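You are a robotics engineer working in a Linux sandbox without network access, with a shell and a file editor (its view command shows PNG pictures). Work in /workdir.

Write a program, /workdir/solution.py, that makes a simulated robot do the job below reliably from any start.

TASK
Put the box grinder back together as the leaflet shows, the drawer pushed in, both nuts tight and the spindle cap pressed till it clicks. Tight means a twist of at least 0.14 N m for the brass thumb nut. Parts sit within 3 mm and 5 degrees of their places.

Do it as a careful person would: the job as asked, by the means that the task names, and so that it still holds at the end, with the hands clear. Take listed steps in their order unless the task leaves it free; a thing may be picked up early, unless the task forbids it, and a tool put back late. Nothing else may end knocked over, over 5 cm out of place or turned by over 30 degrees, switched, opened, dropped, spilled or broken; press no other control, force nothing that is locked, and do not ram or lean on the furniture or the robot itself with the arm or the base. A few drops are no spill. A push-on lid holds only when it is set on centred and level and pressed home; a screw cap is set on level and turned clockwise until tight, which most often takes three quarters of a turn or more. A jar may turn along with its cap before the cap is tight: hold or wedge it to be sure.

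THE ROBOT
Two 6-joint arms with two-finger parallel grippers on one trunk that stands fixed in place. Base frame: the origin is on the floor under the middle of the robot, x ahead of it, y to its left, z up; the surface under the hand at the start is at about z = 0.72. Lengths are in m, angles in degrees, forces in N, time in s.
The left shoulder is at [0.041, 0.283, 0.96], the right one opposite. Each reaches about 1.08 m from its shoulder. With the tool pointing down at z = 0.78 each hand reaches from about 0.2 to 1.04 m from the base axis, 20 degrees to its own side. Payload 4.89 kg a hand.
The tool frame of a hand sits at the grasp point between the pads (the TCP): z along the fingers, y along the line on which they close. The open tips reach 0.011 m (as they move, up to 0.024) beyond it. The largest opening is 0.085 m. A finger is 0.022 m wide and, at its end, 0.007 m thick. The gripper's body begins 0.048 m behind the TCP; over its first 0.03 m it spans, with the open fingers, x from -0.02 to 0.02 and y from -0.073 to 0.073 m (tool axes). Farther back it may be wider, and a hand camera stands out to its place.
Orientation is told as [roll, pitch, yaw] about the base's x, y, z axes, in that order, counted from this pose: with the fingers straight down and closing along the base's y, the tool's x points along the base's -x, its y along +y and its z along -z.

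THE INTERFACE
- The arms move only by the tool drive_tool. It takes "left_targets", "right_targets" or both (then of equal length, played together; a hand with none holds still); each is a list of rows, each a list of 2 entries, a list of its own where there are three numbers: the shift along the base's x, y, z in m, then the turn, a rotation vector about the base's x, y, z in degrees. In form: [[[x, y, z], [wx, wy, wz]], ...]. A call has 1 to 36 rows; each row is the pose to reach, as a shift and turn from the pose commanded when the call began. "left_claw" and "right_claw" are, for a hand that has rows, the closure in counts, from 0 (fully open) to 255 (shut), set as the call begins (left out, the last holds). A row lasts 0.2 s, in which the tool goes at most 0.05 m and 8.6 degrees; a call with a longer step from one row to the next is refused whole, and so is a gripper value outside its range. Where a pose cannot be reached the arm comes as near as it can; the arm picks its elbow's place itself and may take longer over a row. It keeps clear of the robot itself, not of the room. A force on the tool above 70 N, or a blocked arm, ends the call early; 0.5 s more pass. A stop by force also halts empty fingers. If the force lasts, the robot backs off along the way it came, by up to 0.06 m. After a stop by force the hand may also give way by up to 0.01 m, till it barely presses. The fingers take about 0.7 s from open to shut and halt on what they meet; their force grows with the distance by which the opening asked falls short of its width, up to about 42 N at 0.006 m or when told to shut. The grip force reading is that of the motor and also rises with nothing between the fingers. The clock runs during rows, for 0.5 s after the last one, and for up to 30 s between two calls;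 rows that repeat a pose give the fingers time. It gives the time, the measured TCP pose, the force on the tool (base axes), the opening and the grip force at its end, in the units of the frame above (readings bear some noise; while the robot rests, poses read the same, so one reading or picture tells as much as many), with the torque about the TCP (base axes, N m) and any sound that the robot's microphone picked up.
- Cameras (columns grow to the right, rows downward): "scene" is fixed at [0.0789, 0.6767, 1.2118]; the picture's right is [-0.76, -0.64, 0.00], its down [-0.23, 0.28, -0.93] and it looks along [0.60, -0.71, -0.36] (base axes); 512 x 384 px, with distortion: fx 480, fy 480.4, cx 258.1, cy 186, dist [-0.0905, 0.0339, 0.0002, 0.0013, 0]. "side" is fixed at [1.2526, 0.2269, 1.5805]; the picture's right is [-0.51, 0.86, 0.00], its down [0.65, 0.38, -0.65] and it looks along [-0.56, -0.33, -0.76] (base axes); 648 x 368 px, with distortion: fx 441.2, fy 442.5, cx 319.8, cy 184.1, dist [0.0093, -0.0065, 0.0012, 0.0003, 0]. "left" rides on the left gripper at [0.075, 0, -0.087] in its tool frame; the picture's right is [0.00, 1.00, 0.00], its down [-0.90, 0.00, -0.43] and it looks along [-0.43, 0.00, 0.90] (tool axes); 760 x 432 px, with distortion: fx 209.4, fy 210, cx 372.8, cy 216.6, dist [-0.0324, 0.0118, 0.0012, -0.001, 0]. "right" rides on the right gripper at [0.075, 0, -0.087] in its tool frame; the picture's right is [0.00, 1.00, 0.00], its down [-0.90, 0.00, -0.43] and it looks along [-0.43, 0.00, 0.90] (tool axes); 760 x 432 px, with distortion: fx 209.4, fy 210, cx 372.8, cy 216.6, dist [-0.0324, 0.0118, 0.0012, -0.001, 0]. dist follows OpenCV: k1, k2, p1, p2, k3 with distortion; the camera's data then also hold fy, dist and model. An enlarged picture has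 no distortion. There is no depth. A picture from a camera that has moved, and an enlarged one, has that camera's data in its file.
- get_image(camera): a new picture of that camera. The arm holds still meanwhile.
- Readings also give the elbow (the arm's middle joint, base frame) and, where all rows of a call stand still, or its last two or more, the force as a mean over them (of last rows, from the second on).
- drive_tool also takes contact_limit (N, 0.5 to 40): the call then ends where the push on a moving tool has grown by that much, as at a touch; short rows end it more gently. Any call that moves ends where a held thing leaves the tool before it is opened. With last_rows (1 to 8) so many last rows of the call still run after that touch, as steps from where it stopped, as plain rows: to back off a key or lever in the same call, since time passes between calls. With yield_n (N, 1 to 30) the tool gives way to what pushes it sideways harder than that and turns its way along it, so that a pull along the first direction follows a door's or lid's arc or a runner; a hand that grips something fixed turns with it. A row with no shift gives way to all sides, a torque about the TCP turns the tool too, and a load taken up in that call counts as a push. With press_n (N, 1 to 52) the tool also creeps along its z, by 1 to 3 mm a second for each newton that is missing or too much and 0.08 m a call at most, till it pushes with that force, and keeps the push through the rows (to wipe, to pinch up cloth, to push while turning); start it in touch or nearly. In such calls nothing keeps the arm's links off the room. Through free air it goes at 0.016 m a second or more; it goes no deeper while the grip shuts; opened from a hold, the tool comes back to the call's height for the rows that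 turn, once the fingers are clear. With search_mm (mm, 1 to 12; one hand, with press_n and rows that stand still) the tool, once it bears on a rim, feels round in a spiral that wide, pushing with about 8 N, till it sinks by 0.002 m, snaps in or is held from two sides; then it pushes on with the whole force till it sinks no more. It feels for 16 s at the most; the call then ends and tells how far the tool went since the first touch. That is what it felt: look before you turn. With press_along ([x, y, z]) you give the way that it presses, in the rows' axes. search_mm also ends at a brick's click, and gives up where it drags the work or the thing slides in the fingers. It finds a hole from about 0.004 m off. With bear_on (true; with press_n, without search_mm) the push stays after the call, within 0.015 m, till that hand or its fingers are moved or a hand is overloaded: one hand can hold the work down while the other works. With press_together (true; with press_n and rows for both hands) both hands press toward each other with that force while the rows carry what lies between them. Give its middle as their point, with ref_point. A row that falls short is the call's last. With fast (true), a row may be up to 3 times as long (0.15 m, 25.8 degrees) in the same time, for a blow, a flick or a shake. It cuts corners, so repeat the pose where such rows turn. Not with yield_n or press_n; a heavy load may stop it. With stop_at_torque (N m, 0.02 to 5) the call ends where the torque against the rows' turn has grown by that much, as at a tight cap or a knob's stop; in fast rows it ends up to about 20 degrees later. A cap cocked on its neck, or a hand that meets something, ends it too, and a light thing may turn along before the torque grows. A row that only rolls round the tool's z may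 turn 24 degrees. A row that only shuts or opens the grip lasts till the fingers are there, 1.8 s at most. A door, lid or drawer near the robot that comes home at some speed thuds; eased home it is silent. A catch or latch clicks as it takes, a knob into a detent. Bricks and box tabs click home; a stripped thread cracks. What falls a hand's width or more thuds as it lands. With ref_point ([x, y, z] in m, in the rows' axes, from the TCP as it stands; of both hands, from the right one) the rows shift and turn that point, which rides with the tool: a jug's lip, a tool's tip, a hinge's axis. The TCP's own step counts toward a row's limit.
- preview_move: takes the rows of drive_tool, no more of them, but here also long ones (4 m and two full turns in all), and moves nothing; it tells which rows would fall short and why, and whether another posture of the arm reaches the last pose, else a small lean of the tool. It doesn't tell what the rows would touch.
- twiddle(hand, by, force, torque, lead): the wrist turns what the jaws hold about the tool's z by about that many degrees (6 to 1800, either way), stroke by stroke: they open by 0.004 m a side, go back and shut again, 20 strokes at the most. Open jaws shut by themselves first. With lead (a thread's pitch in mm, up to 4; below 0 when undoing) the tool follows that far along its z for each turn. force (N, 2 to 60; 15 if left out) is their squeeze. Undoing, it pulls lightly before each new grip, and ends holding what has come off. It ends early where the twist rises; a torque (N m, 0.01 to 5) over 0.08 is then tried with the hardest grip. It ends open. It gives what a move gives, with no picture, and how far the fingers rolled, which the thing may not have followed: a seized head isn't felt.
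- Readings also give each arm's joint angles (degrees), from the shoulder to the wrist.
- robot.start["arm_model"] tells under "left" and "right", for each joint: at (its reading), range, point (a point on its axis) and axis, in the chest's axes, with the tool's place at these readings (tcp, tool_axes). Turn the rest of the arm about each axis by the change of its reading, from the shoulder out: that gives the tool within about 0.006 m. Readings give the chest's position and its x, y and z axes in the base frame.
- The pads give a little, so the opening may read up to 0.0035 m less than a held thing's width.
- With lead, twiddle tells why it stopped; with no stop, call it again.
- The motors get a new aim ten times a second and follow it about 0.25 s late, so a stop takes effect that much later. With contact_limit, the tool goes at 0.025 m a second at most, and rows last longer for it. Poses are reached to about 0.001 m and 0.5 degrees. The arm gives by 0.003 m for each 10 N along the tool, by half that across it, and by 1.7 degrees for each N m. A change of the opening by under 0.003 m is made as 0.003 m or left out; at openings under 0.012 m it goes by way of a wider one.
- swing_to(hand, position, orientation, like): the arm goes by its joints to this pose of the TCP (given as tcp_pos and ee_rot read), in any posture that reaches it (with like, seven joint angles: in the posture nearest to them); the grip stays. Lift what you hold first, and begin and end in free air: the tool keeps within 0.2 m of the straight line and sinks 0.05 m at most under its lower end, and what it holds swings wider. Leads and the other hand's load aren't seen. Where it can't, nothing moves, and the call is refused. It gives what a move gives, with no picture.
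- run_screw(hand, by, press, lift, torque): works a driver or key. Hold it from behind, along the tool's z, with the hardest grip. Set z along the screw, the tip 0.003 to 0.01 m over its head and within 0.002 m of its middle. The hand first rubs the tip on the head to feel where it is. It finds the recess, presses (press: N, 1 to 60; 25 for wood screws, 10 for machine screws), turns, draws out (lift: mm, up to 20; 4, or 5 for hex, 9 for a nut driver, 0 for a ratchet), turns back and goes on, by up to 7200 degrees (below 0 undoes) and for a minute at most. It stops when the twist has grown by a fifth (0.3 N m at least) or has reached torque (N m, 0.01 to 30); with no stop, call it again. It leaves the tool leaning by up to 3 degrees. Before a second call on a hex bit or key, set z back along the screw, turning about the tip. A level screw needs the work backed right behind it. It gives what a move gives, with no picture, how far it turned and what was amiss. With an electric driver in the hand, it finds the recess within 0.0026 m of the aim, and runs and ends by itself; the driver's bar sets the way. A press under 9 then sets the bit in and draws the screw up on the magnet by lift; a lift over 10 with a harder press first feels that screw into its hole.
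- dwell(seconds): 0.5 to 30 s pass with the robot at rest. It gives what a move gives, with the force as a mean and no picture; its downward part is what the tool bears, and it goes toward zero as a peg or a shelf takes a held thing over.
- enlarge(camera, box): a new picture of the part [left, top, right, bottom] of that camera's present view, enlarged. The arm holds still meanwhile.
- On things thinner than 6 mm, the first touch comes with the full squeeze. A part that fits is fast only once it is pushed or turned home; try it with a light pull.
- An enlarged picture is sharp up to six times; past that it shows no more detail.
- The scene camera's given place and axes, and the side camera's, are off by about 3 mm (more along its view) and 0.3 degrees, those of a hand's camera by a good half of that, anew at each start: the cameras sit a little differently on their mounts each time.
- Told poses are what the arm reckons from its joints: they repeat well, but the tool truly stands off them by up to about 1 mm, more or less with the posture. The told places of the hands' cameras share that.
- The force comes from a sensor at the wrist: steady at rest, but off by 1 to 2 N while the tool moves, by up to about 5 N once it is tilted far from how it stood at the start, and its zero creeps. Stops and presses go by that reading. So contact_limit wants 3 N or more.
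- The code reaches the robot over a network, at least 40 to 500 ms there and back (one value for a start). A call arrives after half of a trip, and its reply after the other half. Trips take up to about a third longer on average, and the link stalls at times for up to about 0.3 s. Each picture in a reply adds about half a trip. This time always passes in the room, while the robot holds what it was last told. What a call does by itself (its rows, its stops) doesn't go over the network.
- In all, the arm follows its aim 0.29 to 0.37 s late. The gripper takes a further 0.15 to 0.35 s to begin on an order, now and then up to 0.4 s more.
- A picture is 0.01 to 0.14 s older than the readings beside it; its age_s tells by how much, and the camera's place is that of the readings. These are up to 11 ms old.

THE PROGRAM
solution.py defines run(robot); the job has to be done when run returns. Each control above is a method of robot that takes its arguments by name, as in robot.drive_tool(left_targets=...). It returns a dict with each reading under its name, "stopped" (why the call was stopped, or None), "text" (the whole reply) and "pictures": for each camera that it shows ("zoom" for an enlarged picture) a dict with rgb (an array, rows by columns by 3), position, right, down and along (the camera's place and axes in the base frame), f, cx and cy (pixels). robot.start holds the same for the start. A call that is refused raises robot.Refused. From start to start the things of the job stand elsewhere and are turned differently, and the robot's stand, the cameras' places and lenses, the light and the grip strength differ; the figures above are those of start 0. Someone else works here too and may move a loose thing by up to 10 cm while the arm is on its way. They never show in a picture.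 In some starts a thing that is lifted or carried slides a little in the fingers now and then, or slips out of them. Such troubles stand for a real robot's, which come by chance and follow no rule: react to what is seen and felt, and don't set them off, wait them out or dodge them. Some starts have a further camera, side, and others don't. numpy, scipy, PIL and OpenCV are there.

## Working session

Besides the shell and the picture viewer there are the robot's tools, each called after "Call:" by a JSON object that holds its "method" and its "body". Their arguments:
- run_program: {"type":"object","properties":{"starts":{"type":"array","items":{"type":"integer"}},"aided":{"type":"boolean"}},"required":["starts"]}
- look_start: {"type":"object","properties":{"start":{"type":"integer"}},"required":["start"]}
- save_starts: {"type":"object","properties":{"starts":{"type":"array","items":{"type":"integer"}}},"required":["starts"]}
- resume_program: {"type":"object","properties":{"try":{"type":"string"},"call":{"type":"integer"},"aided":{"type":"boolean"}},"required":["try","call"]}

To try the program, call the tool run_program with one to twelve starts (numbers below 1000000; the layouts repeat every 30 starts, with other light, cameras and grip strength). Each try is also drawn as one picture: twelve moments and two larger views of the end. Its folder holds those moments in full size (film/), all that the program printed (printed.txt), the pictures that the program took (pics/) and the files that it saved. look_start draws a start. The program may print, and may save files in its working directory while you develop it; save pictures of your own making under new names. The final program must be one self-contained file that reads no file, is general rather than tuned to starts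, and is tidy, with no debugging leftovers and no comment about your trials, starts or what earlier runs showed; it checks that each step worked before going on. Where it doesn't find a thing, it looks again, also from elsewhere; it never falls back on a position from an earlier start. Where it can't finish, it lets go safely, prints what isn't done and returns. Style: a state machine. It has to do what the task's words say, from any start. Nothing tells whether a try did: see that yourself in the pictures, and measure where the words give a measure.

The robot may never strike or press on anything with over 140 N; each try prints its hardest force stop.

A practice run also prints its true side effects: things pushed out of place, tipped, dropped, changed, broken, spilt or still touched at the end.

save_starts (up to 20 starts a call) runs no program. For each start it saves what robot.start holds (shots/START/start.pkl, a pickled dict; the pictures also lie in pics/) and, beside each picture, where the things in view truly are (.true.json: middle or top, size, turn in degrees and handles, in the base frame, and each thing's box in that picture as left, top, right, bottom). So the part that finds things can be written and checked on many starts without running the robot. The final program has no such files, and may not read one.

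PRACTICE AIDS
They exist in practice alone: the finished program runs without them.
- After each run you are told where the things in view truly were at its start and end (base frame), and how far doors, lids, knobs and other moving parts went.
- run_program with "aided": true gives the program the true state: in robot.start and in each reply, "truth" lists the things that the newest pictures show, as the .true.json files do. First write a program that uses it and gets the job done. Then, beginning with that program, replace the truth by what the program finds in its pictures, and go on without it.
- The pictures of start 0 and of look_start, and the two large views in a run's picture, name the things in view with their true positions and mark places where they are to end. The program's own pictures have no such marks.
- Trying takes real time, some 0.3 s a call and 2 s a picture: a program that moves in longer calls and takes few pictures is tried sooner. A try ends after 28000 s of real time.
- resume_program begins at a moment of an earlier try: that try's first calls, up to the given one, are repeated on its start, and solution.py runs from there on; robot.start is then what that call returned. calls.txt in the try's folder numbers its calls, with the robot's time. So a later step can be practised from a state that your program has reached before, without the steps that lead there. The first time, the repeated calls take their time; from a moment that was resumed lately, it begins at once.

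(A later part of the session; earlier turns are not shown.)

Call:
{"method": "run_program", "body": {"starts": [30,32,34,35,37,38,39,49,53], "aided": true}}

```text
start 30: the program ran to its end; ended at 1555 s after 608 calls; force stops 0; side effects: none; picture: runs/021_start30/film.png
truly, at the start (base frame, m): grinder box middle [0.677, -0.042, 0.775], turned -23.0 degrees; grounds drawer middle [0.554, -0.185, 0.749], turned -88.0 degrees; burr ring middle [0.555, 0.205, 0.735], turned -66.0 degrees; burr spindle middle [0.878, -0.105, 0.764], turned 61.0 degrees; grinder hopper middle [0.775, 0.275, 0.751], turned 0.0 degrees; grinder crank middle [0.873, -0.304, 0.732], turned 73.0 degrees; brass thumb nut middle [0.672, -0.263, 0.736], turned -78.0 degrees; brass thumb nut middle [0.677, -0.199, 0.736], turned 132.0 degrees; spindle cap middle [0.784, -0.273, 0.737], turned 165.0 degrees; grey work board middle [0.715, 0.03, 0.73], turned -90.0 degrees
truly, at the end (base frame, m): grinder box middle [0.711, -0.025, 0.775], turned -64.0 degrees; grounds drawer middle [0.69, -0.036, 0.761], turned -64.0 degrees; burr ring middle [0.71, -0.026, 0.807], turned -63.0 degrees; burr spindle middle [0.71, -0.026, 0.832], turned 26.0 degrees; grinder hopper middle [0.71, -0.026, 0.829], turned -19.0 degrees; grinder crank middle [0.726, -0.06, 0.865], turned -64.0 degrees; brass thumb nut middle [0.775, -0.047, 0.818], turned -89.0 degrees; brass thumb nut middle [0.646, -0.003, 0.818], turned 115.0 degrees; spindle cap middle [0.71, -0.026, 0.874], turned -175.0 degrees; sandwich press switch middle [0.62, -0.709, 0.928], turned to -7.0 degrees (shut -7.0, open 7.0)
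truly, parts that move: sandwich press switch turns from -7 (shut) to 7 (open) degrees: -7 at the start, -7 to -7 on the way, -7 at the end; sandwich press plate turns from 0 (shut) to 100 (open) degrees: -0 at the start, -0 to -0 on the way, -0 at the end; kitchen scale tare button slides from 0 (shut) to 2 (open) mm: -0 at the start, -0 to -0 on the way, -0 at the end
pick: the fingers did not close on the first nut
verify: the second nut is not yet home
verify: the second nut is not yet home
verify: the second nut is not yet home
verify: the cap is not yet home
verify: the cap is not yet home
verify: the cap is not yet home
verify: the cap is not yet home
verify: the cap is not yet home
verify: the cap is not yet home
verify: the cap is not yet home
verify: the cap is not yet home
verify: the cap is not yet home
verify: the cap is not yet home
verify: the cap is not yet home
verify: the cap is not yet home
verify: the cap is not yet home
verify: the cap is not yet home
not done: cap

start 32: the program ran to its end; ended at 1537 s after 548 calls; force stops 0; side effects: none; picture: runs/021_start32/film.png
truly, at the start (base frame, m): grinder box middle [0.773, 0.013, 0.775], turned 173.0 degrees; grounds drawer middle [0.725, -0.219, 0.751], turned 168.0 degrees; burr ring middle [0.631, 0.083, 0.739], turned -99.0 degrees; burr spindle middle [0.942, -0.16, 0.764], turned 156.0 degrees; grinder hopper middle [0.825, 0.175, 0.751], turned 0.0 degrees; grinder crank middle [0.871, -0.351, 0.744], turned -106.0 degrees; brass thumb nut middle [0.66, -0.357, 0.736], turned 65.0 degrees; brass thumb nut middle [0.733, -0.387, 0.73], turned 156.0 degrees; spindle cap middle [0.802, -0.36, 0.737], turned 143.0 degrees; grey work board middle [0.765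, -0.07, 0.73], turned -90.0 degrees
truly, at the end (base frame, m): grinder box middle [0.689, -0.012, 0.775], turned -122.0 degrees; grounds drawer middle [0.67, 0.0, 0.761], turned -122.0 degrees; burr ring middle [0.689, -0.013, 0.807], turned -121.0 degrees; burr spindle middle [0.689, -0.013, 0.832], turned 150.0 degrees; grinder hopper middle [0.69, -0.013, 0.829], turned -77.0 degrees; grinder crank middle [0.671, -0.046, 0.865], turned -120.0 degrees; brass thumb nut middle [0.674, 0.054, 0.818], turned 50.0 degrees; brass thumb nut middle [0.705, -0.078, 0.818], turned -142.0 degrees; spindle cap middle [0.689, -0.013, 0.874], turned 179.0 degrees
truly, parts that move: sandwich press switch turns from -7 (shut) to 7 (open) degrees: -7 at the start, -7 to -7 on the way, -7 at the end
verify: the second nut is not yet home
verify: the second nut is not yet home
verify: the second nut is not yet home
verify: the cap is not yet home
verify: the cap is not yet home
verify: the cap is not yet home
verify: the cap is not yet home
verify: the cap is not yet home
verify: the cap is not yet home
verify: the cap is not yet home
verify: the cap is not yet home
verify: the cap is not yet home
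verify: the cap is not yet home
verify: the cap is not yet home
verify: the cap is not yet home
verify: the cap is not yet home
verify: the cap is not yet home
not done: cap

start 34: the program ran to its end; ended at 1452 s after 557 calls; force stops 0; side effects: none; picture: runs/021_start34/film.png
truly, at the start (base frame, m): grinder box middle [0.764, -0.006, 0.775], turned -2.0 degrees; grounds drawer middle [0.666, -0.162, 0.751], turned -114.0 degrees; burr ring middle [0.674, 0.227, 0.739], turned 108.0 degrees; burr spindle middle [0.936, 0.028, 0.772], turned 43.0 degrees; grinder hopper middle [0.875, 0.175, 0.751], turned 0.0 degrees; grinder crank middle [0.83, -0.4, 0.735], turned -159.0 degrees; brass thumb nut middle [0.743, -0.398, 0.731], turned 7.0 degrees; brass thumb nut middle [0.924, -0.389, 0.728], turned 2.0 degrees; spindle cap middle [0.897, -0.293, 0.737], turned -118.0 degrees; grey work board middle [0.815, -0.07, 0.73], turned -90.0 degrees
truly, at the end (base frame, m): grinder box middle [0.78, -0.002, 0.775], turned 6.0 degrees; grounds drawer middle [0.782, -0.024, 0.761], turned 6.0 degrees; burr ring middle [0.78, -0.002, 0.807], turned -175.0 degrees; burr spindle middle [0.78, -0.003, 0.832], turned 96.0 degrees; grinder hopper middle [0.78, -0.003, 0.829], turned 51.0 degrees; grinder crank middle [0.817, 0.001, 0.865], turned 6.0 degrees; brass thumb nut middle [0.737, -0.055, 0.818], turned 38.0 degrees; brass thumb nut middle [0.823, 0.051, 0.818], turned 23.0 degrees; spindle cap middle [0.78, -0.003, 0.874], turned -87.0 degrees
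truly, parts that move: sandwich press plate turns from 0 (shut) to 100 (open) degrees: -0 at the start, -0 to -0 on the way, -0 at the end
carry: the drawer has slipped out of the fingers
insert: the drawer has slid in the fingers
verify: the second nut is not yet home
pick: the crank has slipped out of the fingers
set_down: the right arm does not reach there
verify: the cap is not yet home
verify: the cap is not yet home
verify: the cap is not yet home
verify: the cap is not yet home
verify: the cap is not yet home
verify: the cap is not yet home
verify: the cap is not yet home
verify: the cap is not yet home
verify: the cap is not yet home
verify: the cap is not yet home
verify: the cap is not yet home
verify: the cap is not yet home
verify: the cap is not yet home
verify: the cap is not yet home
not done: cap

start 35: the program ran to its end; ended at 1282 s after 479 calls; force stops 0; side effects: none; picture: runs/021_start35/film.png
truly, at the start (base frame, m): grinder box middle [0.822, 0.108, 0.775], turned 145.0 degrees; grounds drawer middle [0.75, -0.065, 0.751], turned -88.0 degrees; burr ring middle [0.718, 0.273, 0.739], turned 77.0 degrees; burr spindle middle [1.028, 0.078, 0.728], turned 92.0 degrees; grinder hopper middle [0.861, 0.328, 0.751], turned 2.0 degrees; grinder crank middle [0.832, -0.245, 0.742], turned 89.0 degrees; brass thumb nut middle [0.933, -0.178, 0.736], turned 36.0 degrees; brass thumb nut middle [0.732, -0.205, 0.736], turned -19.0 degrees; spindle cap middle [0.892, -0.211, 0.737], turned 120.0 degrees
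truly, at the end (base frame, m): grinder box middle [0.751, 0.097, 0.775], turned -96.0 degrees; grounds drawer middle [0.729, 0.099, 0.761], turned -96.0 degrees; burr ring middle [0.751, 0.097, 0.807], turned -95.0 degrees; burr spindle middle [0.75, 0.097, 0.832], turned -7.0 degrees; grinder hopper middle [0.75, 0.097, 0.829], turned -51.0 degrees; grinder crank middle [0.745, 0.06, 0.865], turned -97.0 degrees; brass thumb nut middle [0.794, 0.044, 0.818], turned 24.0 degrees; brass thumb nut middle [0.708, 0.15, 0.818], turned -35.0 degrees; spindle cap middle [0.75, 0.097, 0.874], turned 138.0 degrees; sandwich press switch middle [0.72, -0.659, 0.928], turned to -7.0 degrees (shut -7.0, open 7.0)
truly, parts that move: sandwich press switch turns from -7 (shut) to 7 (open) degrees: -7 at the start, -7 to -7 on the way, -7 at the end; sandwich press plate turns from 0 (shut) to 100 (open) degrees: -0 at the start, -0 to -0 on the way, -0 at the end; kitchen scale tare button slides from 0 (shut) to 2 (open) mm: -0 at the start, -0 to -0 on the way, -0 at the end
verify: the cap is not yet home
verify: the cap is not yet home
verify: the cap is not yet home
verify: the cap is not yet home
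verify: the cap is not yet home
verify: the cap is not yet home
verify: the cap is not yet home
verify: the cap is not yet home
verify: the cap is not yet home
verify: the cap is not yet home
verify: the cap is not yet home
verify: the cap is not yet home
verify: the cap is not yet home
verify: the cap is not yet home
not done: cap

start 37: the program ran to its end; ended at 1024 s after 467 calls; force stops 0; side effects: none; picture: runs/021_start37/film.png
truly, at the start (base frame, m): grinder box middle [0.779, -0.006, 0.775], turned -180.0 degrees; grounds drawer middle [0.654, -0.209, 0.75], turned 13.0 degrees; burr ring middle [0.724, 0.208, 0.739], turned -163.0 degrees; burr spindle middle [0.94, 0.008, 0.772], turned 54.0 degrees; grinder hopper middle [0.858, 0.185, 0.751], turned 2.0 degrees; grinder crank middle [0.911, -0.311, 0.744], turned 52.0 degrees; brass thumb nut middle [0.719, -0.425, 0.727], turned -48.0 degrees; brass thumb nut middle [0.817, -0.431, 0.727], turned 79.0 degrees; spindle cap middle [0.912, -0.406, 0.728], turned -135.0 degrees; grey work board middle [0.808, -0.063, 0.73], turned -88.0 degrees
truly, at the end (base frame, m): grinder box middle [0.779, -0.005, 0.775], turned -135.0 degrees; grounds drawer middle [0.763, 0.011, 0.761], turned -135.0 degrees; burr ring middle [0.779, -0.005, 0.807], turned -134.0 degrees; burr spindle middle [0.779, -0.005, 0.832], turned 52.0 degrees; grinder hopper middle [0.78, -0.005, 0.829], turned -90.0 degrees; grinder crank middle [0.756, -0.035, 0.865], turned -128.0 degrees; brass thumb nut middle [0.779, -0.073, 0.818], turned -28.0 degrees; brass thumb nut middle [0.779, 0.063, 0.818], turned 107.0 degrees; spindle cap middle [0.779, -0.006, 0.874], turned -108.0 degrees
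truly, parts that move: sandwich press switch turns from -7 (shut) to 7 (open) degrees: -7 at the start, -7 to -7 on the way, -7 at the end; kitchen scale tare button slides from 0 (shut) to 2 (open) mm: -0 at the start, -0 to -0 on the way, -0 at the end
insert: the drawer has slid in the fingers
insert: the spindle has slid in the fingers
carry: the second nut has slipped out of the fingers
verify: the cap is not yet home
verify: the cap is not yet home
verify: the cap is not yet home
verify: the cap is not yet home
verify: the cap is not yet home
verify: the cap is not yet home
verify: the cap is not yet home
verify: the cap is not yet home
verify: the cap is not yet home
verify: the cap is not yet home
verify: the cap is not yet home
verify: the cap is not yet home
verify: the cap is not yet home
verify: the cap is not yet home
not done: cap

start 38: the program ran to its end; ended at 1435 s after 549 calls; force stops 0; side effects: none; picture: runs/021_start38/film.png
truly, at the start (base frame, m): grinder box middle [0.855, -0.14, 0.775], turned 109.0 degrees; grounds drawer middle [0.712, -0.302, 0.751], turned 53.0 degrees; burr ring middle [0.836, -0.009, 0.739], turned -23.0 degrees; burr spindle middle [1.044, -0.228, 0.764], turned 136.0 degrees; grinder hopper middle [0.925, 0.125, 0.751], turned 0.0 degrees; grinder crank middle [0.842, -0.476, 0.735], turned -164.0 degrees; brass thumb nut middle [0.869, -0.417, 0.736], turned -107.0 degrees; brass thumb nut middle [0.814, -0.412, 0.736], turned 64.0 degrees; spindle cap middle [0.917, -0.351, 0.737], turned -54.0 degrees
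truly, at the end (base frame, m): grinder box middle [0.646, -0.119, 0.766], turned 96.0 degrees; grounds drawer middle [0.669, -0.116, 0.752], turned 96.0 degrees; burr ring middle [0.646, -0.119, 0.798], turned -84.0 degrees; burr spindle middle [0.646, -0.119, 0.823], turned -174.0 degrees; grinder hopper middle [0.645, -0.119, 0.82], turned -40.0 degrees; grinder crank middle [0.641, -0.082, 0.856], turned 96.0 degrees; brass thumb nut middle [0.594, -0.076, 0.809], turned -117.0 degrees; brass thumb nut middle [0.699, -0.162, 0.809], turned 69.0 degrees; spindle cap middle [0.645, -0.119, 0.865], turned -5.0 degrees
truly, parts that move: sandwich press switch turns from -7 (shut) to 7 (open) degrees: -7 at the start, -7 to -7 on the way, -7 at the end; kitchen scale tare button slides from 0 (shut) to 2 (open) mm: -0 at the start, -0 to -0 on the way, -0 at the end; sandwich press plate turns from 0 (shut) to 100 (open) degrees: -0 at the start, -0 to -0 on the way, -0 at the end
insert: the ring does not go in
carry: the box was no longer where it had been
insert: the ring does not go in
insert: the hopper has slid in the fingers
pick: the second nut is no longer where it was
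insert: the second nut has slid in the fingers
verify: the second nut is not yet home
verify: the cap is not yet home
verify: the cap is not yet home
verify: the cap is not yet home
verify: the cap is not yet home
verify: the cap is not yet home
verify: the cap is not yet home
verify: the cap is not yet home
verify: the cap is not yet home
verify: the cap is not yet home
verify: the cap is not yet home
verify: the cap is not yet home
verify: the cap is not yet home
verify: the cap is not yet home
verify: the cap is not yet home
not done: cap

start 39: the program ran to its end; ended at 1515 s after 628 calls; force stops 0; side effects: none; picture: runs/021_start39/film.png
truly, at the start (base frame, m): grinder box middle [0.755, 0.007, 0.775], turned 76.0 degrees; grounds drawer middle [0.691, -0.228, 0.751], turned -169.0 degrees; burr ring middle [0.628, -0.101, 0.739], turned -169.0 degrees; burr spindle middle [0.942, 0.062, 0.764], turned 81.0 degrees; grinder hopper middle [0.825, 0.175, 0.751], turned 0.0 degrees; grinder crank middle [0.883, -0.297, 0.744], turned -90.0 degrees; brass thumb nut middle [0.747, -0.432, 0.727], turned -48.0 degrees; brass thumb nut middle [0.722, -0.368, 0.736], turned 35.0 degrees; spindle cap middle [0.84, -0.352, 0.737], turned -25.0 degrees; grey work board middle [0.765, -0.07, 0.73], turned -90.0 degrees
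truly, at the end (base frame, m): grinder box middle [0.741, 0.007, 0.775], turned 61.0 degrees; grounds drawer middle [0.761, -0.004, 0.761], turned 61.0 degrees; burr ring middle [0.741, 0.007, 0.807], turned -119.0 degrees; burr spindle middle [0.741, 0.007, 0.832], turned 61.0 degrees; grinder hopper middle [0.742, 0.006, 0.829], turned -75.0 degrees; grinder crank middle [0.76, 0.039, 0.865], turned 61.0 degrees; brass thumb nut middle [0.723, 0.072, 0.818], turned -10.0 degrees; brass thumb nut middle [0.76, -0.059, 0.818], turned 72.0 degrees; spindle cap middle [0.742, 0.006, 0.874], turned 11.0 degrees
truly, parts that move: sandwich press switch turns from -7 (shut) to 7 (open) degrees: -7 at the start, -7 to -7 on the way, -7 at the end; sandwich press plate turns from 0 (shut) to 100 (open) degrees: -0 at the start, -0 to -0 on the way, -0 at the end
insert: the drawer has slid in the fingers
insert: the drawer has slid in the fingers
insert: the hopper has slid in the fingers
verify: the cap is not yet home
verify: the cap is not yet home
verify: the cap is not yet home
verify: the cap is not yet home
verify: the cap is not yet home
verify: the cap is not yet home
verify: the cap is not yet home
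verify: the cap is not yet home
verify: the cap is not yet home
verify: the cap is not yet home
verify: the cap is not yet home
verify: the cap is not yet home
verify: the cap is not yet home
verify: the cap is not yet home
not done: cap

start 49: the program ran to its end; ended at 1423 s after 553 calls; force stops 0; side effects: none; picture: runs/021_start49/film.png
truly, at the start (base frame, m): grinder box middle [0.788, 0.036, 0.775], turned 122.0 degrees; grounds drawer middle [0.702, -0.115, 0.751], turned -90.0 degrees; burr ring middle [0.614, 0.044, 0.738], turned 10.0 degrees; burr spindle middle [0.985, 0.037, 0.728], turned -86.0 degrees; grinder hopper middle [0.825, 0.275, 0.751], turned 0.0 degrees; grinder crank middle [0.65, -0.198, 0.744], turned 2.0 degrees; brass thumb nut middle [0.686, -0.253, 0.736], turned 123.0 degrees; brass thumb nut middle [0.872, -0.216, 0.736], turned 29.0 degrees; spindle cap middle [0.827, -0.298, 0.729], turned 12.0 degrees; sandwich press switch middle [0.67, -0.709, 0.928], turned to -7.0 degrees (shut -7.0, open 7.0); grey work board middle [0.765, 0.03, 0.73], turned -90.0 degrees; leaflet middle [1.034, -0.356, 0.853], turned -92.0 degrees; sandwich press plate middle [0.78, -0.823, 0.993], turned to -0.0 degrees (shut 0.0, open 100.0)
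truly, at the end (base frame, m): grinder box middle [0.731, 0.03, 0.775], turned -161.0 degrees; grounds drawer middle [0.724, 0.052, 0.761], turned -161.0 degrees; burr ring middle [0.731, 0.03, 0.807], turned 20.0 degrees; burr spindle middle [0.731, 0.03, 0.832], turned 48.0 degrees; grinder hopper middle [0.731, 0.031, 0.829], turned 63.0 degrees; grinder crank middle [0.495, 0.002, 0.735], turned 30.0 degrees; brass thumb nut middle [0.701, -0.031, 0.818], turned 127.0 degrees; brass thumb nut middle [0.761, 0.091, 0.818], turned 40.0 degrees; spindle cap middle [0.827, -0.298, 0.729], turned 12.0 degrees; sandwich press switch middle [0.67, -0.709, 0.928], turned to -7.0 degrees (shut -7.0, open 7.0)
truly, parts that move: sandwich press switch turns from -7 (shut) to 7 (open) degrees: -7 at the start, -7 to -7 on the way, -7 at the end; sandwich press plate turns from 0 (shut) to 100 (open) degrees: -0 at the start, -0 to -0 on the way, -0 at the end; kitchen scale tare button slides from 0 (shut) to 2 (open) mm: -0 at the start, -0 to -0 on the way, -0 at the end
insert: the drawer has slid in the fingers
insert: the drawer has slid in the fingers
insert: the drawer has slid in the fingers
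insert: the ring does not go in
carry: the box was no longer where it had been
insert: the ring does not go in
carry: the box was no longer where it had been
insert: the right arm does not reach there
insert: the crank does not go in
insert: the crank does not go in
insert: the crank does not go in
insert: the right arm does not reach there
insert: the right arm does not reach there
insert: the right arm does not reach there
insert: the right arm does not reach there
insert: the right arm does not reach there
insert: the right arm does not reach there
insert: the right arm does not reach there
insert: the right arm does not reach there
not done: crank, cap

start 53: the program ran to its end; ended at 1551 s after 538 calls; force stops 0; side effects: none; picture: runs/021_start53/film.png
truly, at the start (base frame, m): grinder box middle [0.774, -0.117, 0.775], turned -55.0 degrees; grounds drawer middle [0.61, -0.27, 0.75], turned -78.0 degrees; burr ring middle [0.642, -0.044, 0.739], turned 123.0 degrees; burr spindle middle [0.746, 0.053, 0.772], turned -48.0 degrees; grinder hopper middle [0.825, 0.175, 0.751], turned 0.0 degrees; grinder crank middle [0.88, -0.403, 0.741], turned 101.0 degrees; brass thumb nut middle [0.706, -0.345, 0.736], turned -23.0 degrees; brass thumb nut middle [0.926, -0.297, 0.731], turned 91.0 degrees; spindle cap middle [0.797, -0.405, 0.728], turned -13.0 degrees
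truly, at the end (base frame, m): grinder box middle [0.769, -0.07, 0.775], turned -14.0 degrees; grounds drawer middle [0.764, -0.092, 0.761], turned -14.0 degrees; burr ring middle [0.769, -0.07, 0.807], turned 168.0 degrees; burr spindle middle [0.769, -0.071, 0.832], turned -104.0 degrees; grinder hopper middle [0.769, -0.071, 0.829], turned 31.0 degrees; grinder crank middle [0.806, -0.08, 0.865], turned -14.0 degrees; brass thumb nut middle [0.827, -0.035, 0.818], turned -13.0 degrees; brass thumb nut middle [0.711, -0.106, 0.818], turned -141.0 degrees; spindle cap middle [0.769, -0.071, 0.874], turned -124.0 degrees
truly, parts that move: sandwich press switch turns from -7 (shut) to 7 (open) degrees: -7 at the start, -7 to -7 on the way, -7 at the end; kitchen scale tare button slides from 0 (shut) to 2 (open) mm: -0 at the start, -0 to -0 on the way, -0 at the end
verify: the first nut is not yet home
insert: the second nut has slid in the fingers
verify: the second nut is not yet home
set_down: the right arm does not reach there
set_down: the right arm does not reach there
verify: the cap is not yet home
verify: the cap is not yet home
verify: the cap is not yet home
verify: the cap is not yet home
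verify: the cap is not yet home
verify: the cap is not yet home
verify: the cap is not yet home
verify: the cap is not yet home
verify: the cap is not yet home
verify: the cap is not yet home
not done: cap
```

```bash
cd /workdir
grep -A16 -m1 "## insert cap" runs/021_start35/log.txt | cut -c1-220; grep -h "heard" runs/021_*/log.txt | sed 's/^[^ ]* [^ ]* [^ ]* *//' | cut -c1-150 | sort | uniq -c | sort -rn | head; grep -h -m1 -E "pressed" runs/021_*/log.txt | cut -c1-150;  tail -qn1 runs/021_*/log.txt
```

```text
[853s c276 v105] ## insert cap
[853s c277 v106]   refit box True 0.81 d[-0.34 -0.01 -0.03] r[0.01 0.09 0.07]
[853s c278 v107]   grip cap [0.78, 0.73] d[ 0.1  -0.05 -0.05] r[-0.08  0.08  0.  ] w17.5
[858s c280 v107]     drive_tool {'contact_limit': 4} | stopped in row 7 (right hand): touch
[858s c280 v107] short cap d[-0.32  0.23  9.09] r[-0.07 -0.33 -0.21] [-1.4 -0.3 -0.1]
[866s c281 v107]     drive_tool {'press_n': 8, 'search_mm': 3} | the right tool went since the first touch: [-0.0017, -0.0026, 0.001] / stopped in row 2 (right hand): it sank and bears again, or is held from two sides
[866s c281 v107] short cap d[-1.24 -2.01  3.49] r[ 0.91 -0.92  0.3 ] [-1.67  1.3   6.89]
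[870s c283 v107] ## fasten cap
[877s c286 v107]     drive_tool {'press_n': 48} | heard: snap
[877s c286 v107]       TRUE spindle cap [749.  97. 874.] 139.0 0
[877s c286 v107] pressed d[ 0.64 -0.46 -4.11] r[ 0.36 -0.88 -0.05] [-5.78 -3.15 38.32]
[881s c288 v107] ## verify cap
[888s c292 v109]   refit box True 0.86 d[-0.55 -0.19  0.11] r[-0.21 -0.02 -0.01]
[891s c295 v111]   refit box True 0.9 d[ 0.13 -0.47  0.14] r[ 0.06  0.03 -0.35]
[891s c295 v111]   inspect cap True [0.73, 0.86, 0.9, 0.7, 0.74, 0.62, 0.54, 0.38] (0.0 -0.4 137.2 y117.0 t0.5)
[891s c295 v111] placed cap (0.0 -0.4 137.2 y117.0 t0.5)
[891s c295 v111] !!  Trouble the cap is not yet home
      8 drive_tool {'press_n': 48} | heard: snap
      1 drive_tool {} | heard: thud / stopped in row 7 (right hand): the held thing left the tool
      1 drive_tool {} | heard: thud / stopped in row 11 (right hand): the held thing left the tool
[1290s c442 v179] pressed d[ 0.44  0.09 -2.65] r[ 0.43 -0.8  -0.15] [-5.9  -2.98 39.88]
[1242s c382 v151] pressed d[ 0.72  1.32 -3.28] r[ 0.35 -0.76  0.13] [-6.43 -2.82 39.25]
[1178s c391 v153] pressed d[ 0.88  0.17 -3.15] r[ 0.34 -0.63  0.12] [-5.88 -1.68 39.2 ]
[877s c286 v107] pressed d[ 0.64 -0.46 -4.11] r[ 0.36 -0.88 -0.05] [-5.78 -3.15 38.32]
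[801s c301 v120] pressed d[ 1.06  1.34 -2.75] r[ 0.63 -0.91 -0.07] [-5.46 -1.03 39.27]
[1160s c383 v154] pressed d[ 1.07  0.41 -2.78] r[ 0.15 -0.77 -0.16] [-7.21 -2.37 40.23]
[1112s c435 v196] pressed d[ 0.98 -0.39 -3.16] r[ 0.27 -0.78  0.07] [-7.52 -3.71 39.33]
[1264s c401 v149] pressed d[ 0.19 -0.51 -2.65] r[-0.55 -0.79 -0.07] [-5.59  1.48 39.54]
[1555s c608 v235] real 3257 MB 193
[1537s c548 v207] real 3180 MB 193
[1452s c557 v209] real 3069 MB 192
[1282s c479 v163] real 2783 MB 192
[1024s c467 v176] real 2321 MB 192
[1435s c549 v210] real 3135 MB 192
[1515s c628 v252] real 3015 MB 197
[1423s c553 v209] real 3312 MB 192
[1551s c538 v189] real 3311 MB 192
```

```bash
cd /workdir && grep -h -E "twiddle|placed .* nut|short .* nut" runs/021_start{30,32,53}/log.txt | sed "s/{.*}//; s/the twist at the wrist rose to the torque asked for/TORQUE/" | cut -c1-130
```

```text
[373s c193 v76] short first nut d[ 0.26 -0.11  6.94] r[-0.15  0.09  0.14] [ 0.2 -0.3  0.8]
[373s c193 v76] short first nut d[ 0.26 -0.11  6.94] r[-0.15  0.09  0.14] [ 0.2 -0.3  0.8]
[436s c194 v76]     twiddle  | fingers rolled: 1050.0 / strokes: 7
[500s c195 v76]     twiddle  | fingers rolled: 900.0 / strokes: 6
[534s c196 v76]     twiddle  | fingers rolled: 204.0 / strokes: 4 / stopped: TORQUE
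[541s c203 v80] placed first nut (48.3 48.2 81.5 y-0.0 t0.3)
[572s c221 v87] short second nut d[0.02 0.38 6.64] r[-0.04  0.01 -0.25] [ 0.4 -0.1  0.6]
[572s c221 v87] short second nut d[0.02 0.38 6.64] r[-0.04  0.01 -0.25] [ 0.4 -0.1  0.6]
[648s c222 v87]     twiddle  | fingers rolled: 511.0 / strokes: 7
[685s c223 v87]     twiddle  | fingers rolled: 124.0 / strokes: 2 / stopped: the grip shut on nothing
[687s c224 v87]     twiddle  | fingers rolled: 0.0 / strokes: 0 / stopped: the jaws are shut, and hold nothing
[720s c243 v98] placed second nut (-47.8 -47.8 86.4 y-0.0 t0.4)
[794s c247 v98]     twiddle  | fingers rolled: 321.0 / strokes: 4 / stopped: the grip shut on nothing
[796s c248 v98]     twiddle  | fingers rolled: 0.0 / strokes: 0 / stopped: the jaws are shut, and hold nothing
[799s c249 v98]     twiddle  | fingers rolled: 0.0 / strokes: 0 / stopped: the jaws are shut, and hold nothing
[838s c276 v113] placed second nut (-48.3 -47.6 84.7 y0.0 t0.1)
[903s c280 v113]     twiddle  | stopped: touch / fingers rolled: 510.0 / strokes: 4
[906s c281 v113]     twiddle  | fingers rolled: 0.0 / strokes: 0 / stopped: the jaws are shut, and hold nothing
[909s c282 v113]     twiddle  | fingers rolled: 0.0 / strokes: 0 / stopped: the jaws are shut, and hold nothing
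[948s c305 v125] placed second nut (-47.9 -48.1 83.3 y-0.0 t0.1)
[1035s c310 v125]     twiddle  | fingers rolled: 703.0 / strokes: 7 / stopped: TORQUE
[1066s c331 v137] placed second nut (-48.3 -47.7 81.8 y-0.0 t0.6)
[359s c169 v67] short first nut d[-0.34  0.13  6.89] r[-0.04  0.18  0.03] [-0.8 -0.1  0.7]
[359s c169 v67] short first nut d[-0.34  0.13  6.89] r[-0.04  0.18  0.03] [-0.8 -0.1  0.7]
[423s c170 v67]     twiddle  | fingers rolled: 1050.0 / strokes: 7
[486s c171 v67]     twiddle  | fingers rolled: 900.0 / strokes: 6
[525s c172 v67]     twiddle  | fingers rolled: 284.0 / strokes: 4 / stopped: TORQUE
[538s c180 v71] placed first nut (-48.0 -48.1 81.7 y0.0 t0.4)
[622s c217 v83] short second nut d[-0.02 -0.31  6.45] r[-0.06 -0.08  0.1 ] [-0.3  0.2  0.7]
[622s c217 v83] short second nut d[-0.02 -0.31  6.45] r[-0.06 -0.08  0.1 ] [-0.3  0.2  0.7]
[691s c218 v83]     twiddle  | fingers rolled: 510.0 / strokes: 4 / stopped: the grip shut on nothing
[694s c219 v83]     twiddle  | fingers rolled: 0.0 / strokes: 0 / stopped: the jaws are shut, and hold nothing
[696s c220 v83]     twiddle  | fingers rolled: 0.0 / strokes: 0 / stopped: the jaws are shut, and hold nothing
[751s c250 v99] placed second nut (48.1 48.3 86.6 y0.0 t0.3)
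[831s c255 v99]     twiddle  | fingers rolled: 1070.0 / strokes: 7
[888s c256 v99]     twiddle  | fingers rolled: 540.0 / strokes: 4 / stopped: the grip shut on nothing
[891s c257 v99]     twiddle  | fingers rolled: 0.0 / strokes: 0 / stopped: the jaws are shut, and hold nothing
[932s c279 v111] placed second nut (47.8 48.5 82.4 y0.0 t0.3)
[994s c284 v111]     twiddle  | fingers rolled: 180.0 / strokes: 2 / stopped: the grip shut on nothing
[997s c285 v111]     twiddle  | fingers rolled: 0.0 / strokes: 0 / stopped: the jaws are shut, and hold nothing
[1000s c286 v111]     twiddle  | fingers rolled: 0.0 / strokes: 0 / stopped: the jaws are shut, and hold nothing
[1049s c316 v127] placed second nut (47.9 48.1 81.5 y-0.0 t0.2)
[1127s c321 v127]     twiddle  | fingers rolled: 419.0 / strokes: 8 / stopped: TORQUE
[1141s c329 v131] placed second nut (47.8 48.2 81.5 y-0.0 t0.1)
[359s c199 v82] short first nut d[ 0.43 -0.31 10.26] r[ 0.14 -0.08 -0.2 ] [ 0.   0.1 -0.6]
[367s c200 v82] short first nut d[ 1.62 -0.11  5.06] r[-0.87  0.13 -0.1 ] [-0.13  1.15  7.25]
[429s c201 v82]     twiddle  | fingers rolled: 1050.0 / strokes: 7
[490s c202 v82]     twiddle  | fingers rolled: 900.0 / strokes: 6
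[564s c203 v82]     twiddle  | fingers rolled: 675.0 / strokes: 8
[573s c210 v86] placed first nut (50.5 48.3 81.1 y0.0 t0.1)
[644s c214 v86]     twiddle  | fingers rolled: 532.0 / strokes: 8 / stopped: TORQUE
[652s c221 v90] placed first nut (48.3 47.9 81.9 y-0.0 t0.5)
[770s c283 v111] short second nut d[-0.04 -0.05  6.7 ] r[-0.03  0.08  0.03] [-0.4 -0.4  0.8]
[770s c283 v111] short second nut d[-0.04 -0.05  6.7 ] r[-0.03  0.08  0.03] [-0.4 -0.4  0.8]
[834s c284 v111]     twiddle  | fingers rolled: 1050.0 / strokes: 7
[896s c285 v111]     twiddle  | fingers rolled: 900.0 / strokes: 6
[971s c286 v111]     twiddle  | fingers rolled: 733.0 / strokes: 8 / stopped: it turns too hard, or the strokes slip, at about 0.2
[984s c294 v115] placed second nut (-48.1 -48.1 81.7 y-0.0 t0.5)
[1074s c299 v115]     twiddle  | fingers rolled: 762.0 / strokes: 9 / stopped: TORQUE
[1087s c307 v119] placed second nut (-47.8 -48.0 82.0 y-0.0 t0.3)
```

```bash
cd /workdir && F='s/^\[\([0-9]*\)s c\([0-9]*\) v[0-9]*\] */\1 c\2 /; s/stopped in row [0-9]* ([a-z]* hand): //; s/the [a-z]* tool went since the first touch:/went/; s/drive_tool //; s/, .search_mm.: 3//'; grep -h -A22 -m1 "## insert ring" runs/021_start38/log.txt | grep -v "##" | sed "$F" | cut -c1-150; echo; grep -h -A16 -m1 "## insert ring" runs/021_start49/log.txt | grep -v "##" | sed "$F" | cut -c1-150; echo; grep -h "short ring" runs/021_start3[02457]/log.txt runs/021_start{39,53}/log.txt | uniq | sed "$F" | cut -c1-100
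```

```text
201 c95 refit box True 0.88 d[ 0.05  0.07 -0.06] r[0.05 0.01 0.07]
201 c96 grip ring [0.82, 0.82] d[ 0.1  -0.    0.37] r[ 0.05  0.15 -0.27] w39.6
206 c98 {'contact_limit': 4} | touch
206 c98 short ring d[-0.01 -0.24 10.36] r[-0.02  0.07  0.16] [ 0.  -0.3  1.3]
215 c99 {'press_n': 8} | went [0.0016, -0.003, -0.0006] / it sank and bears again, or is held from two sides
215 c99 short ring d[ 2.17 -3.17  9.86] r[ 0.24 -0.72  0.36] [0.36 0.36 7.43]
216 c100 {'contact_limit': 4} | touch
216 c100 short ring d[ 2.54 -2.87  9.86] r[ 0.25 -0.82  0.36] [ 0.4 -0.4  0.4]
224 c101 {'press_n': 12} | went [0.0001, 0.0006, -0.0003] / it sank and bears again, or is held from two sides
224 c101 TRUE grinder box [ 641. -119.  766.] 94.0 0
224 c101 TRUE grounds drawer [ 663. -118.  752.] 94.0 0
224 c101 short ring d[ 2.38 -2.22  9.36] r[ 0.   -0.23  0.06] [ 0.03 -1.05  7.18]
225 c102 {'contact_limit': 4} | touch
225 c102 short ring d[ 2.17 -2.06  9.26] r[ 0.1  -0.23  0.06] [ 0.4 -0.8  0.6]
234 c103 {'press_n': 18} | went [0.0048, -0.0005, -0.0001] / it sank and bears again, or is held from two sides
234 c103 short ring d[ 6.59 -2.84  9.26] r[-0.02  0.07  0.36] [-0.35 -0.68  7.9 ]
234 c103 !!  Trouble the ring does not go in
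236 c105 grip ring [0.79, 0.81] d[-0.34  0.01  1.2 ] r[-0.02 -0.06 -0.05] w38.8
236 c105 place seat (0.0 0.0 67.0 y180.0 t0.0) c0.0
240 c107 refit box False 0.47 d[0. 0. 0.] r[0. 0. 0.]

253 c134 refit box True 0.88 d[-0.15  0.08 -0.  ] r[-0.03  0.04 -0.02]
253 c135 grip ring [0.8, 0.81] d[0.08 0.01 0.31] r[-0.03  0.    0.42] w39.6
257 c137 {'contact_limit': 4} | touch
257 c137 short ring d[ 0.16 -0.43 10.18] r[ 0.09 -0.19  0.13] [0.5 0.3 1.7]
263 c138 {'press_n': 8} | went [0.0003, 0.0002, -0.0003] / it sank and bears again, or is held from two sides
263 c138 short ring d[ 0.48 -0.38  9.88] r[-0.32 -0.21  0.04] [ 0.16 -0.15  8.51]
264 c139 {'contact_limit': 4} | touch
264 c139 short ring d[ 0.54 -0.76  9.88] r[-0.45 -0.15 -0.06] [ 0.3 -0.1  1. ]
272 c140 {'press_n': 12} | went [-0.0001, -0.0045, -0.0008] / it sank and bears again, or is held from two sides
272 c140 TRUE grinder box [738.  28. 775.] -161.0 0
272 c140 TRUE grounds drawer [731.  50. 761.] -162.0 0
272 c140 short ring d[ 0.67 -4.98  9.08] r[-0.33 -0.85  0.93] [0.88 1.26 8.  ]
274 c141 {'contact_limit': 4} | touch
274 c141 short ring d[ 0.85 -5.22  9.08] r[-0.23 -0.82  1.03] [0.7 0.5 1.6]
283 c142 {'press_n': 18} | went [0.0017, -0.0015, -0.0005] / it sank and bears again, or is held from two sides
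283 c142 short ring d[ 2.74 -6.42  8.59] r[ 0.41 -1.13  1.73] [-0.31  0.16  8.17]

200 c101 short ring d[ 0.21 -0.4  10.19] r[ 0.09 -0.23 -0.28] [0.1 0.2 1. ]
204 c102 short ring d[ 1.8  -1.17  3.99] r[-0.03  0.11  0.23] [ 1.22 -0.21  6.02]
205 c103 short ring d[ 1.75 -1.21  3.59] r[-0.09  0.03  0.22] [0.  1.  1.1]
212 c104 short ring d[-0.81  0.77  0.19] r[-0.13 -0.69  1.53] [-1.55  1.05  7.77]
216 c98 short ring d[ 0.45 -0.19  0.01] r[-0.01  0.06 -0.14] [-0.7  0.4  2.5]
250 c121 short ring d[ 0.23 -0.37  9.75] r[-0.12  0.05 -0.2 ] [-0.2  0.2  1.5]
254 c122 short ring d[ 1.23  0.21 -0.55] r[ 0.18  0.04 -0.1 ] [-0.92  0.18  5.9 ]
200 c99 short ring d[ 0.27 -0.31 10.02] r[ 0.17 -0.1   0.06] [-0.1  0.1  1.1]
211 c100 short ring d[-0.71 -2.51  4.23] r[-0.8   0.2  -0.64] [-1.49 -0.55  7.  ]
213 c101 short ring d[-0.71 -2.51  4.13] r[-0.8   0.2  -0.64] [0.2 0.2 0.6]
220 c102 short ring d[-2.83 -0.26 -0.57] r[-0.89  0.4   0.46] [0.18 0.68 7.32]
196 c110 short ring d[0.35 0.24 0.41] r[-0.07  0.02 -0.01] [-0.1 -0.5  1.1]
463 c225 short ring d[ 0.02 -0.13 10.2 ] r[ 0.13 -0.18  0.22] [-1.2 -0.2  1.1]
470 c226 short ring d[ 0.32  1.   -0.1 ] r[ 0.52 -0.51  0.22] [-1.29  0.56  6.57]
190 c102 short ring d[ 0.09 -0.29  9.81] r[0.   0.17 0.09] [ 0.2 -0.2  0.4]
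198 c103 short ring d[ 3.09 -0.81  4.21] r[-0.52  0.67  0.39] [ 0.22 -1.5   7.2 ]
199 c104 short ring d[ 3.   -0.75  4.21] r[-0.42  0.65  0.39] [ 0.  -0.7  1. ]
205 c105 short ring d[ 0.83 -0.29  3.31] r[-0.82  0.11  0.39] [-0.56 -0.45  7.27]
206 c106 short ring d[ 0.99 -0.2   1.41] r[-0.84  0.01  0.39] [-0.6 -0.4 -0.6]
213 c107 short ring d[-3.94 -1.43 -1.89] r[-0.38 -0.27 -0.21] [-0.28 -0.25  7.27]
```

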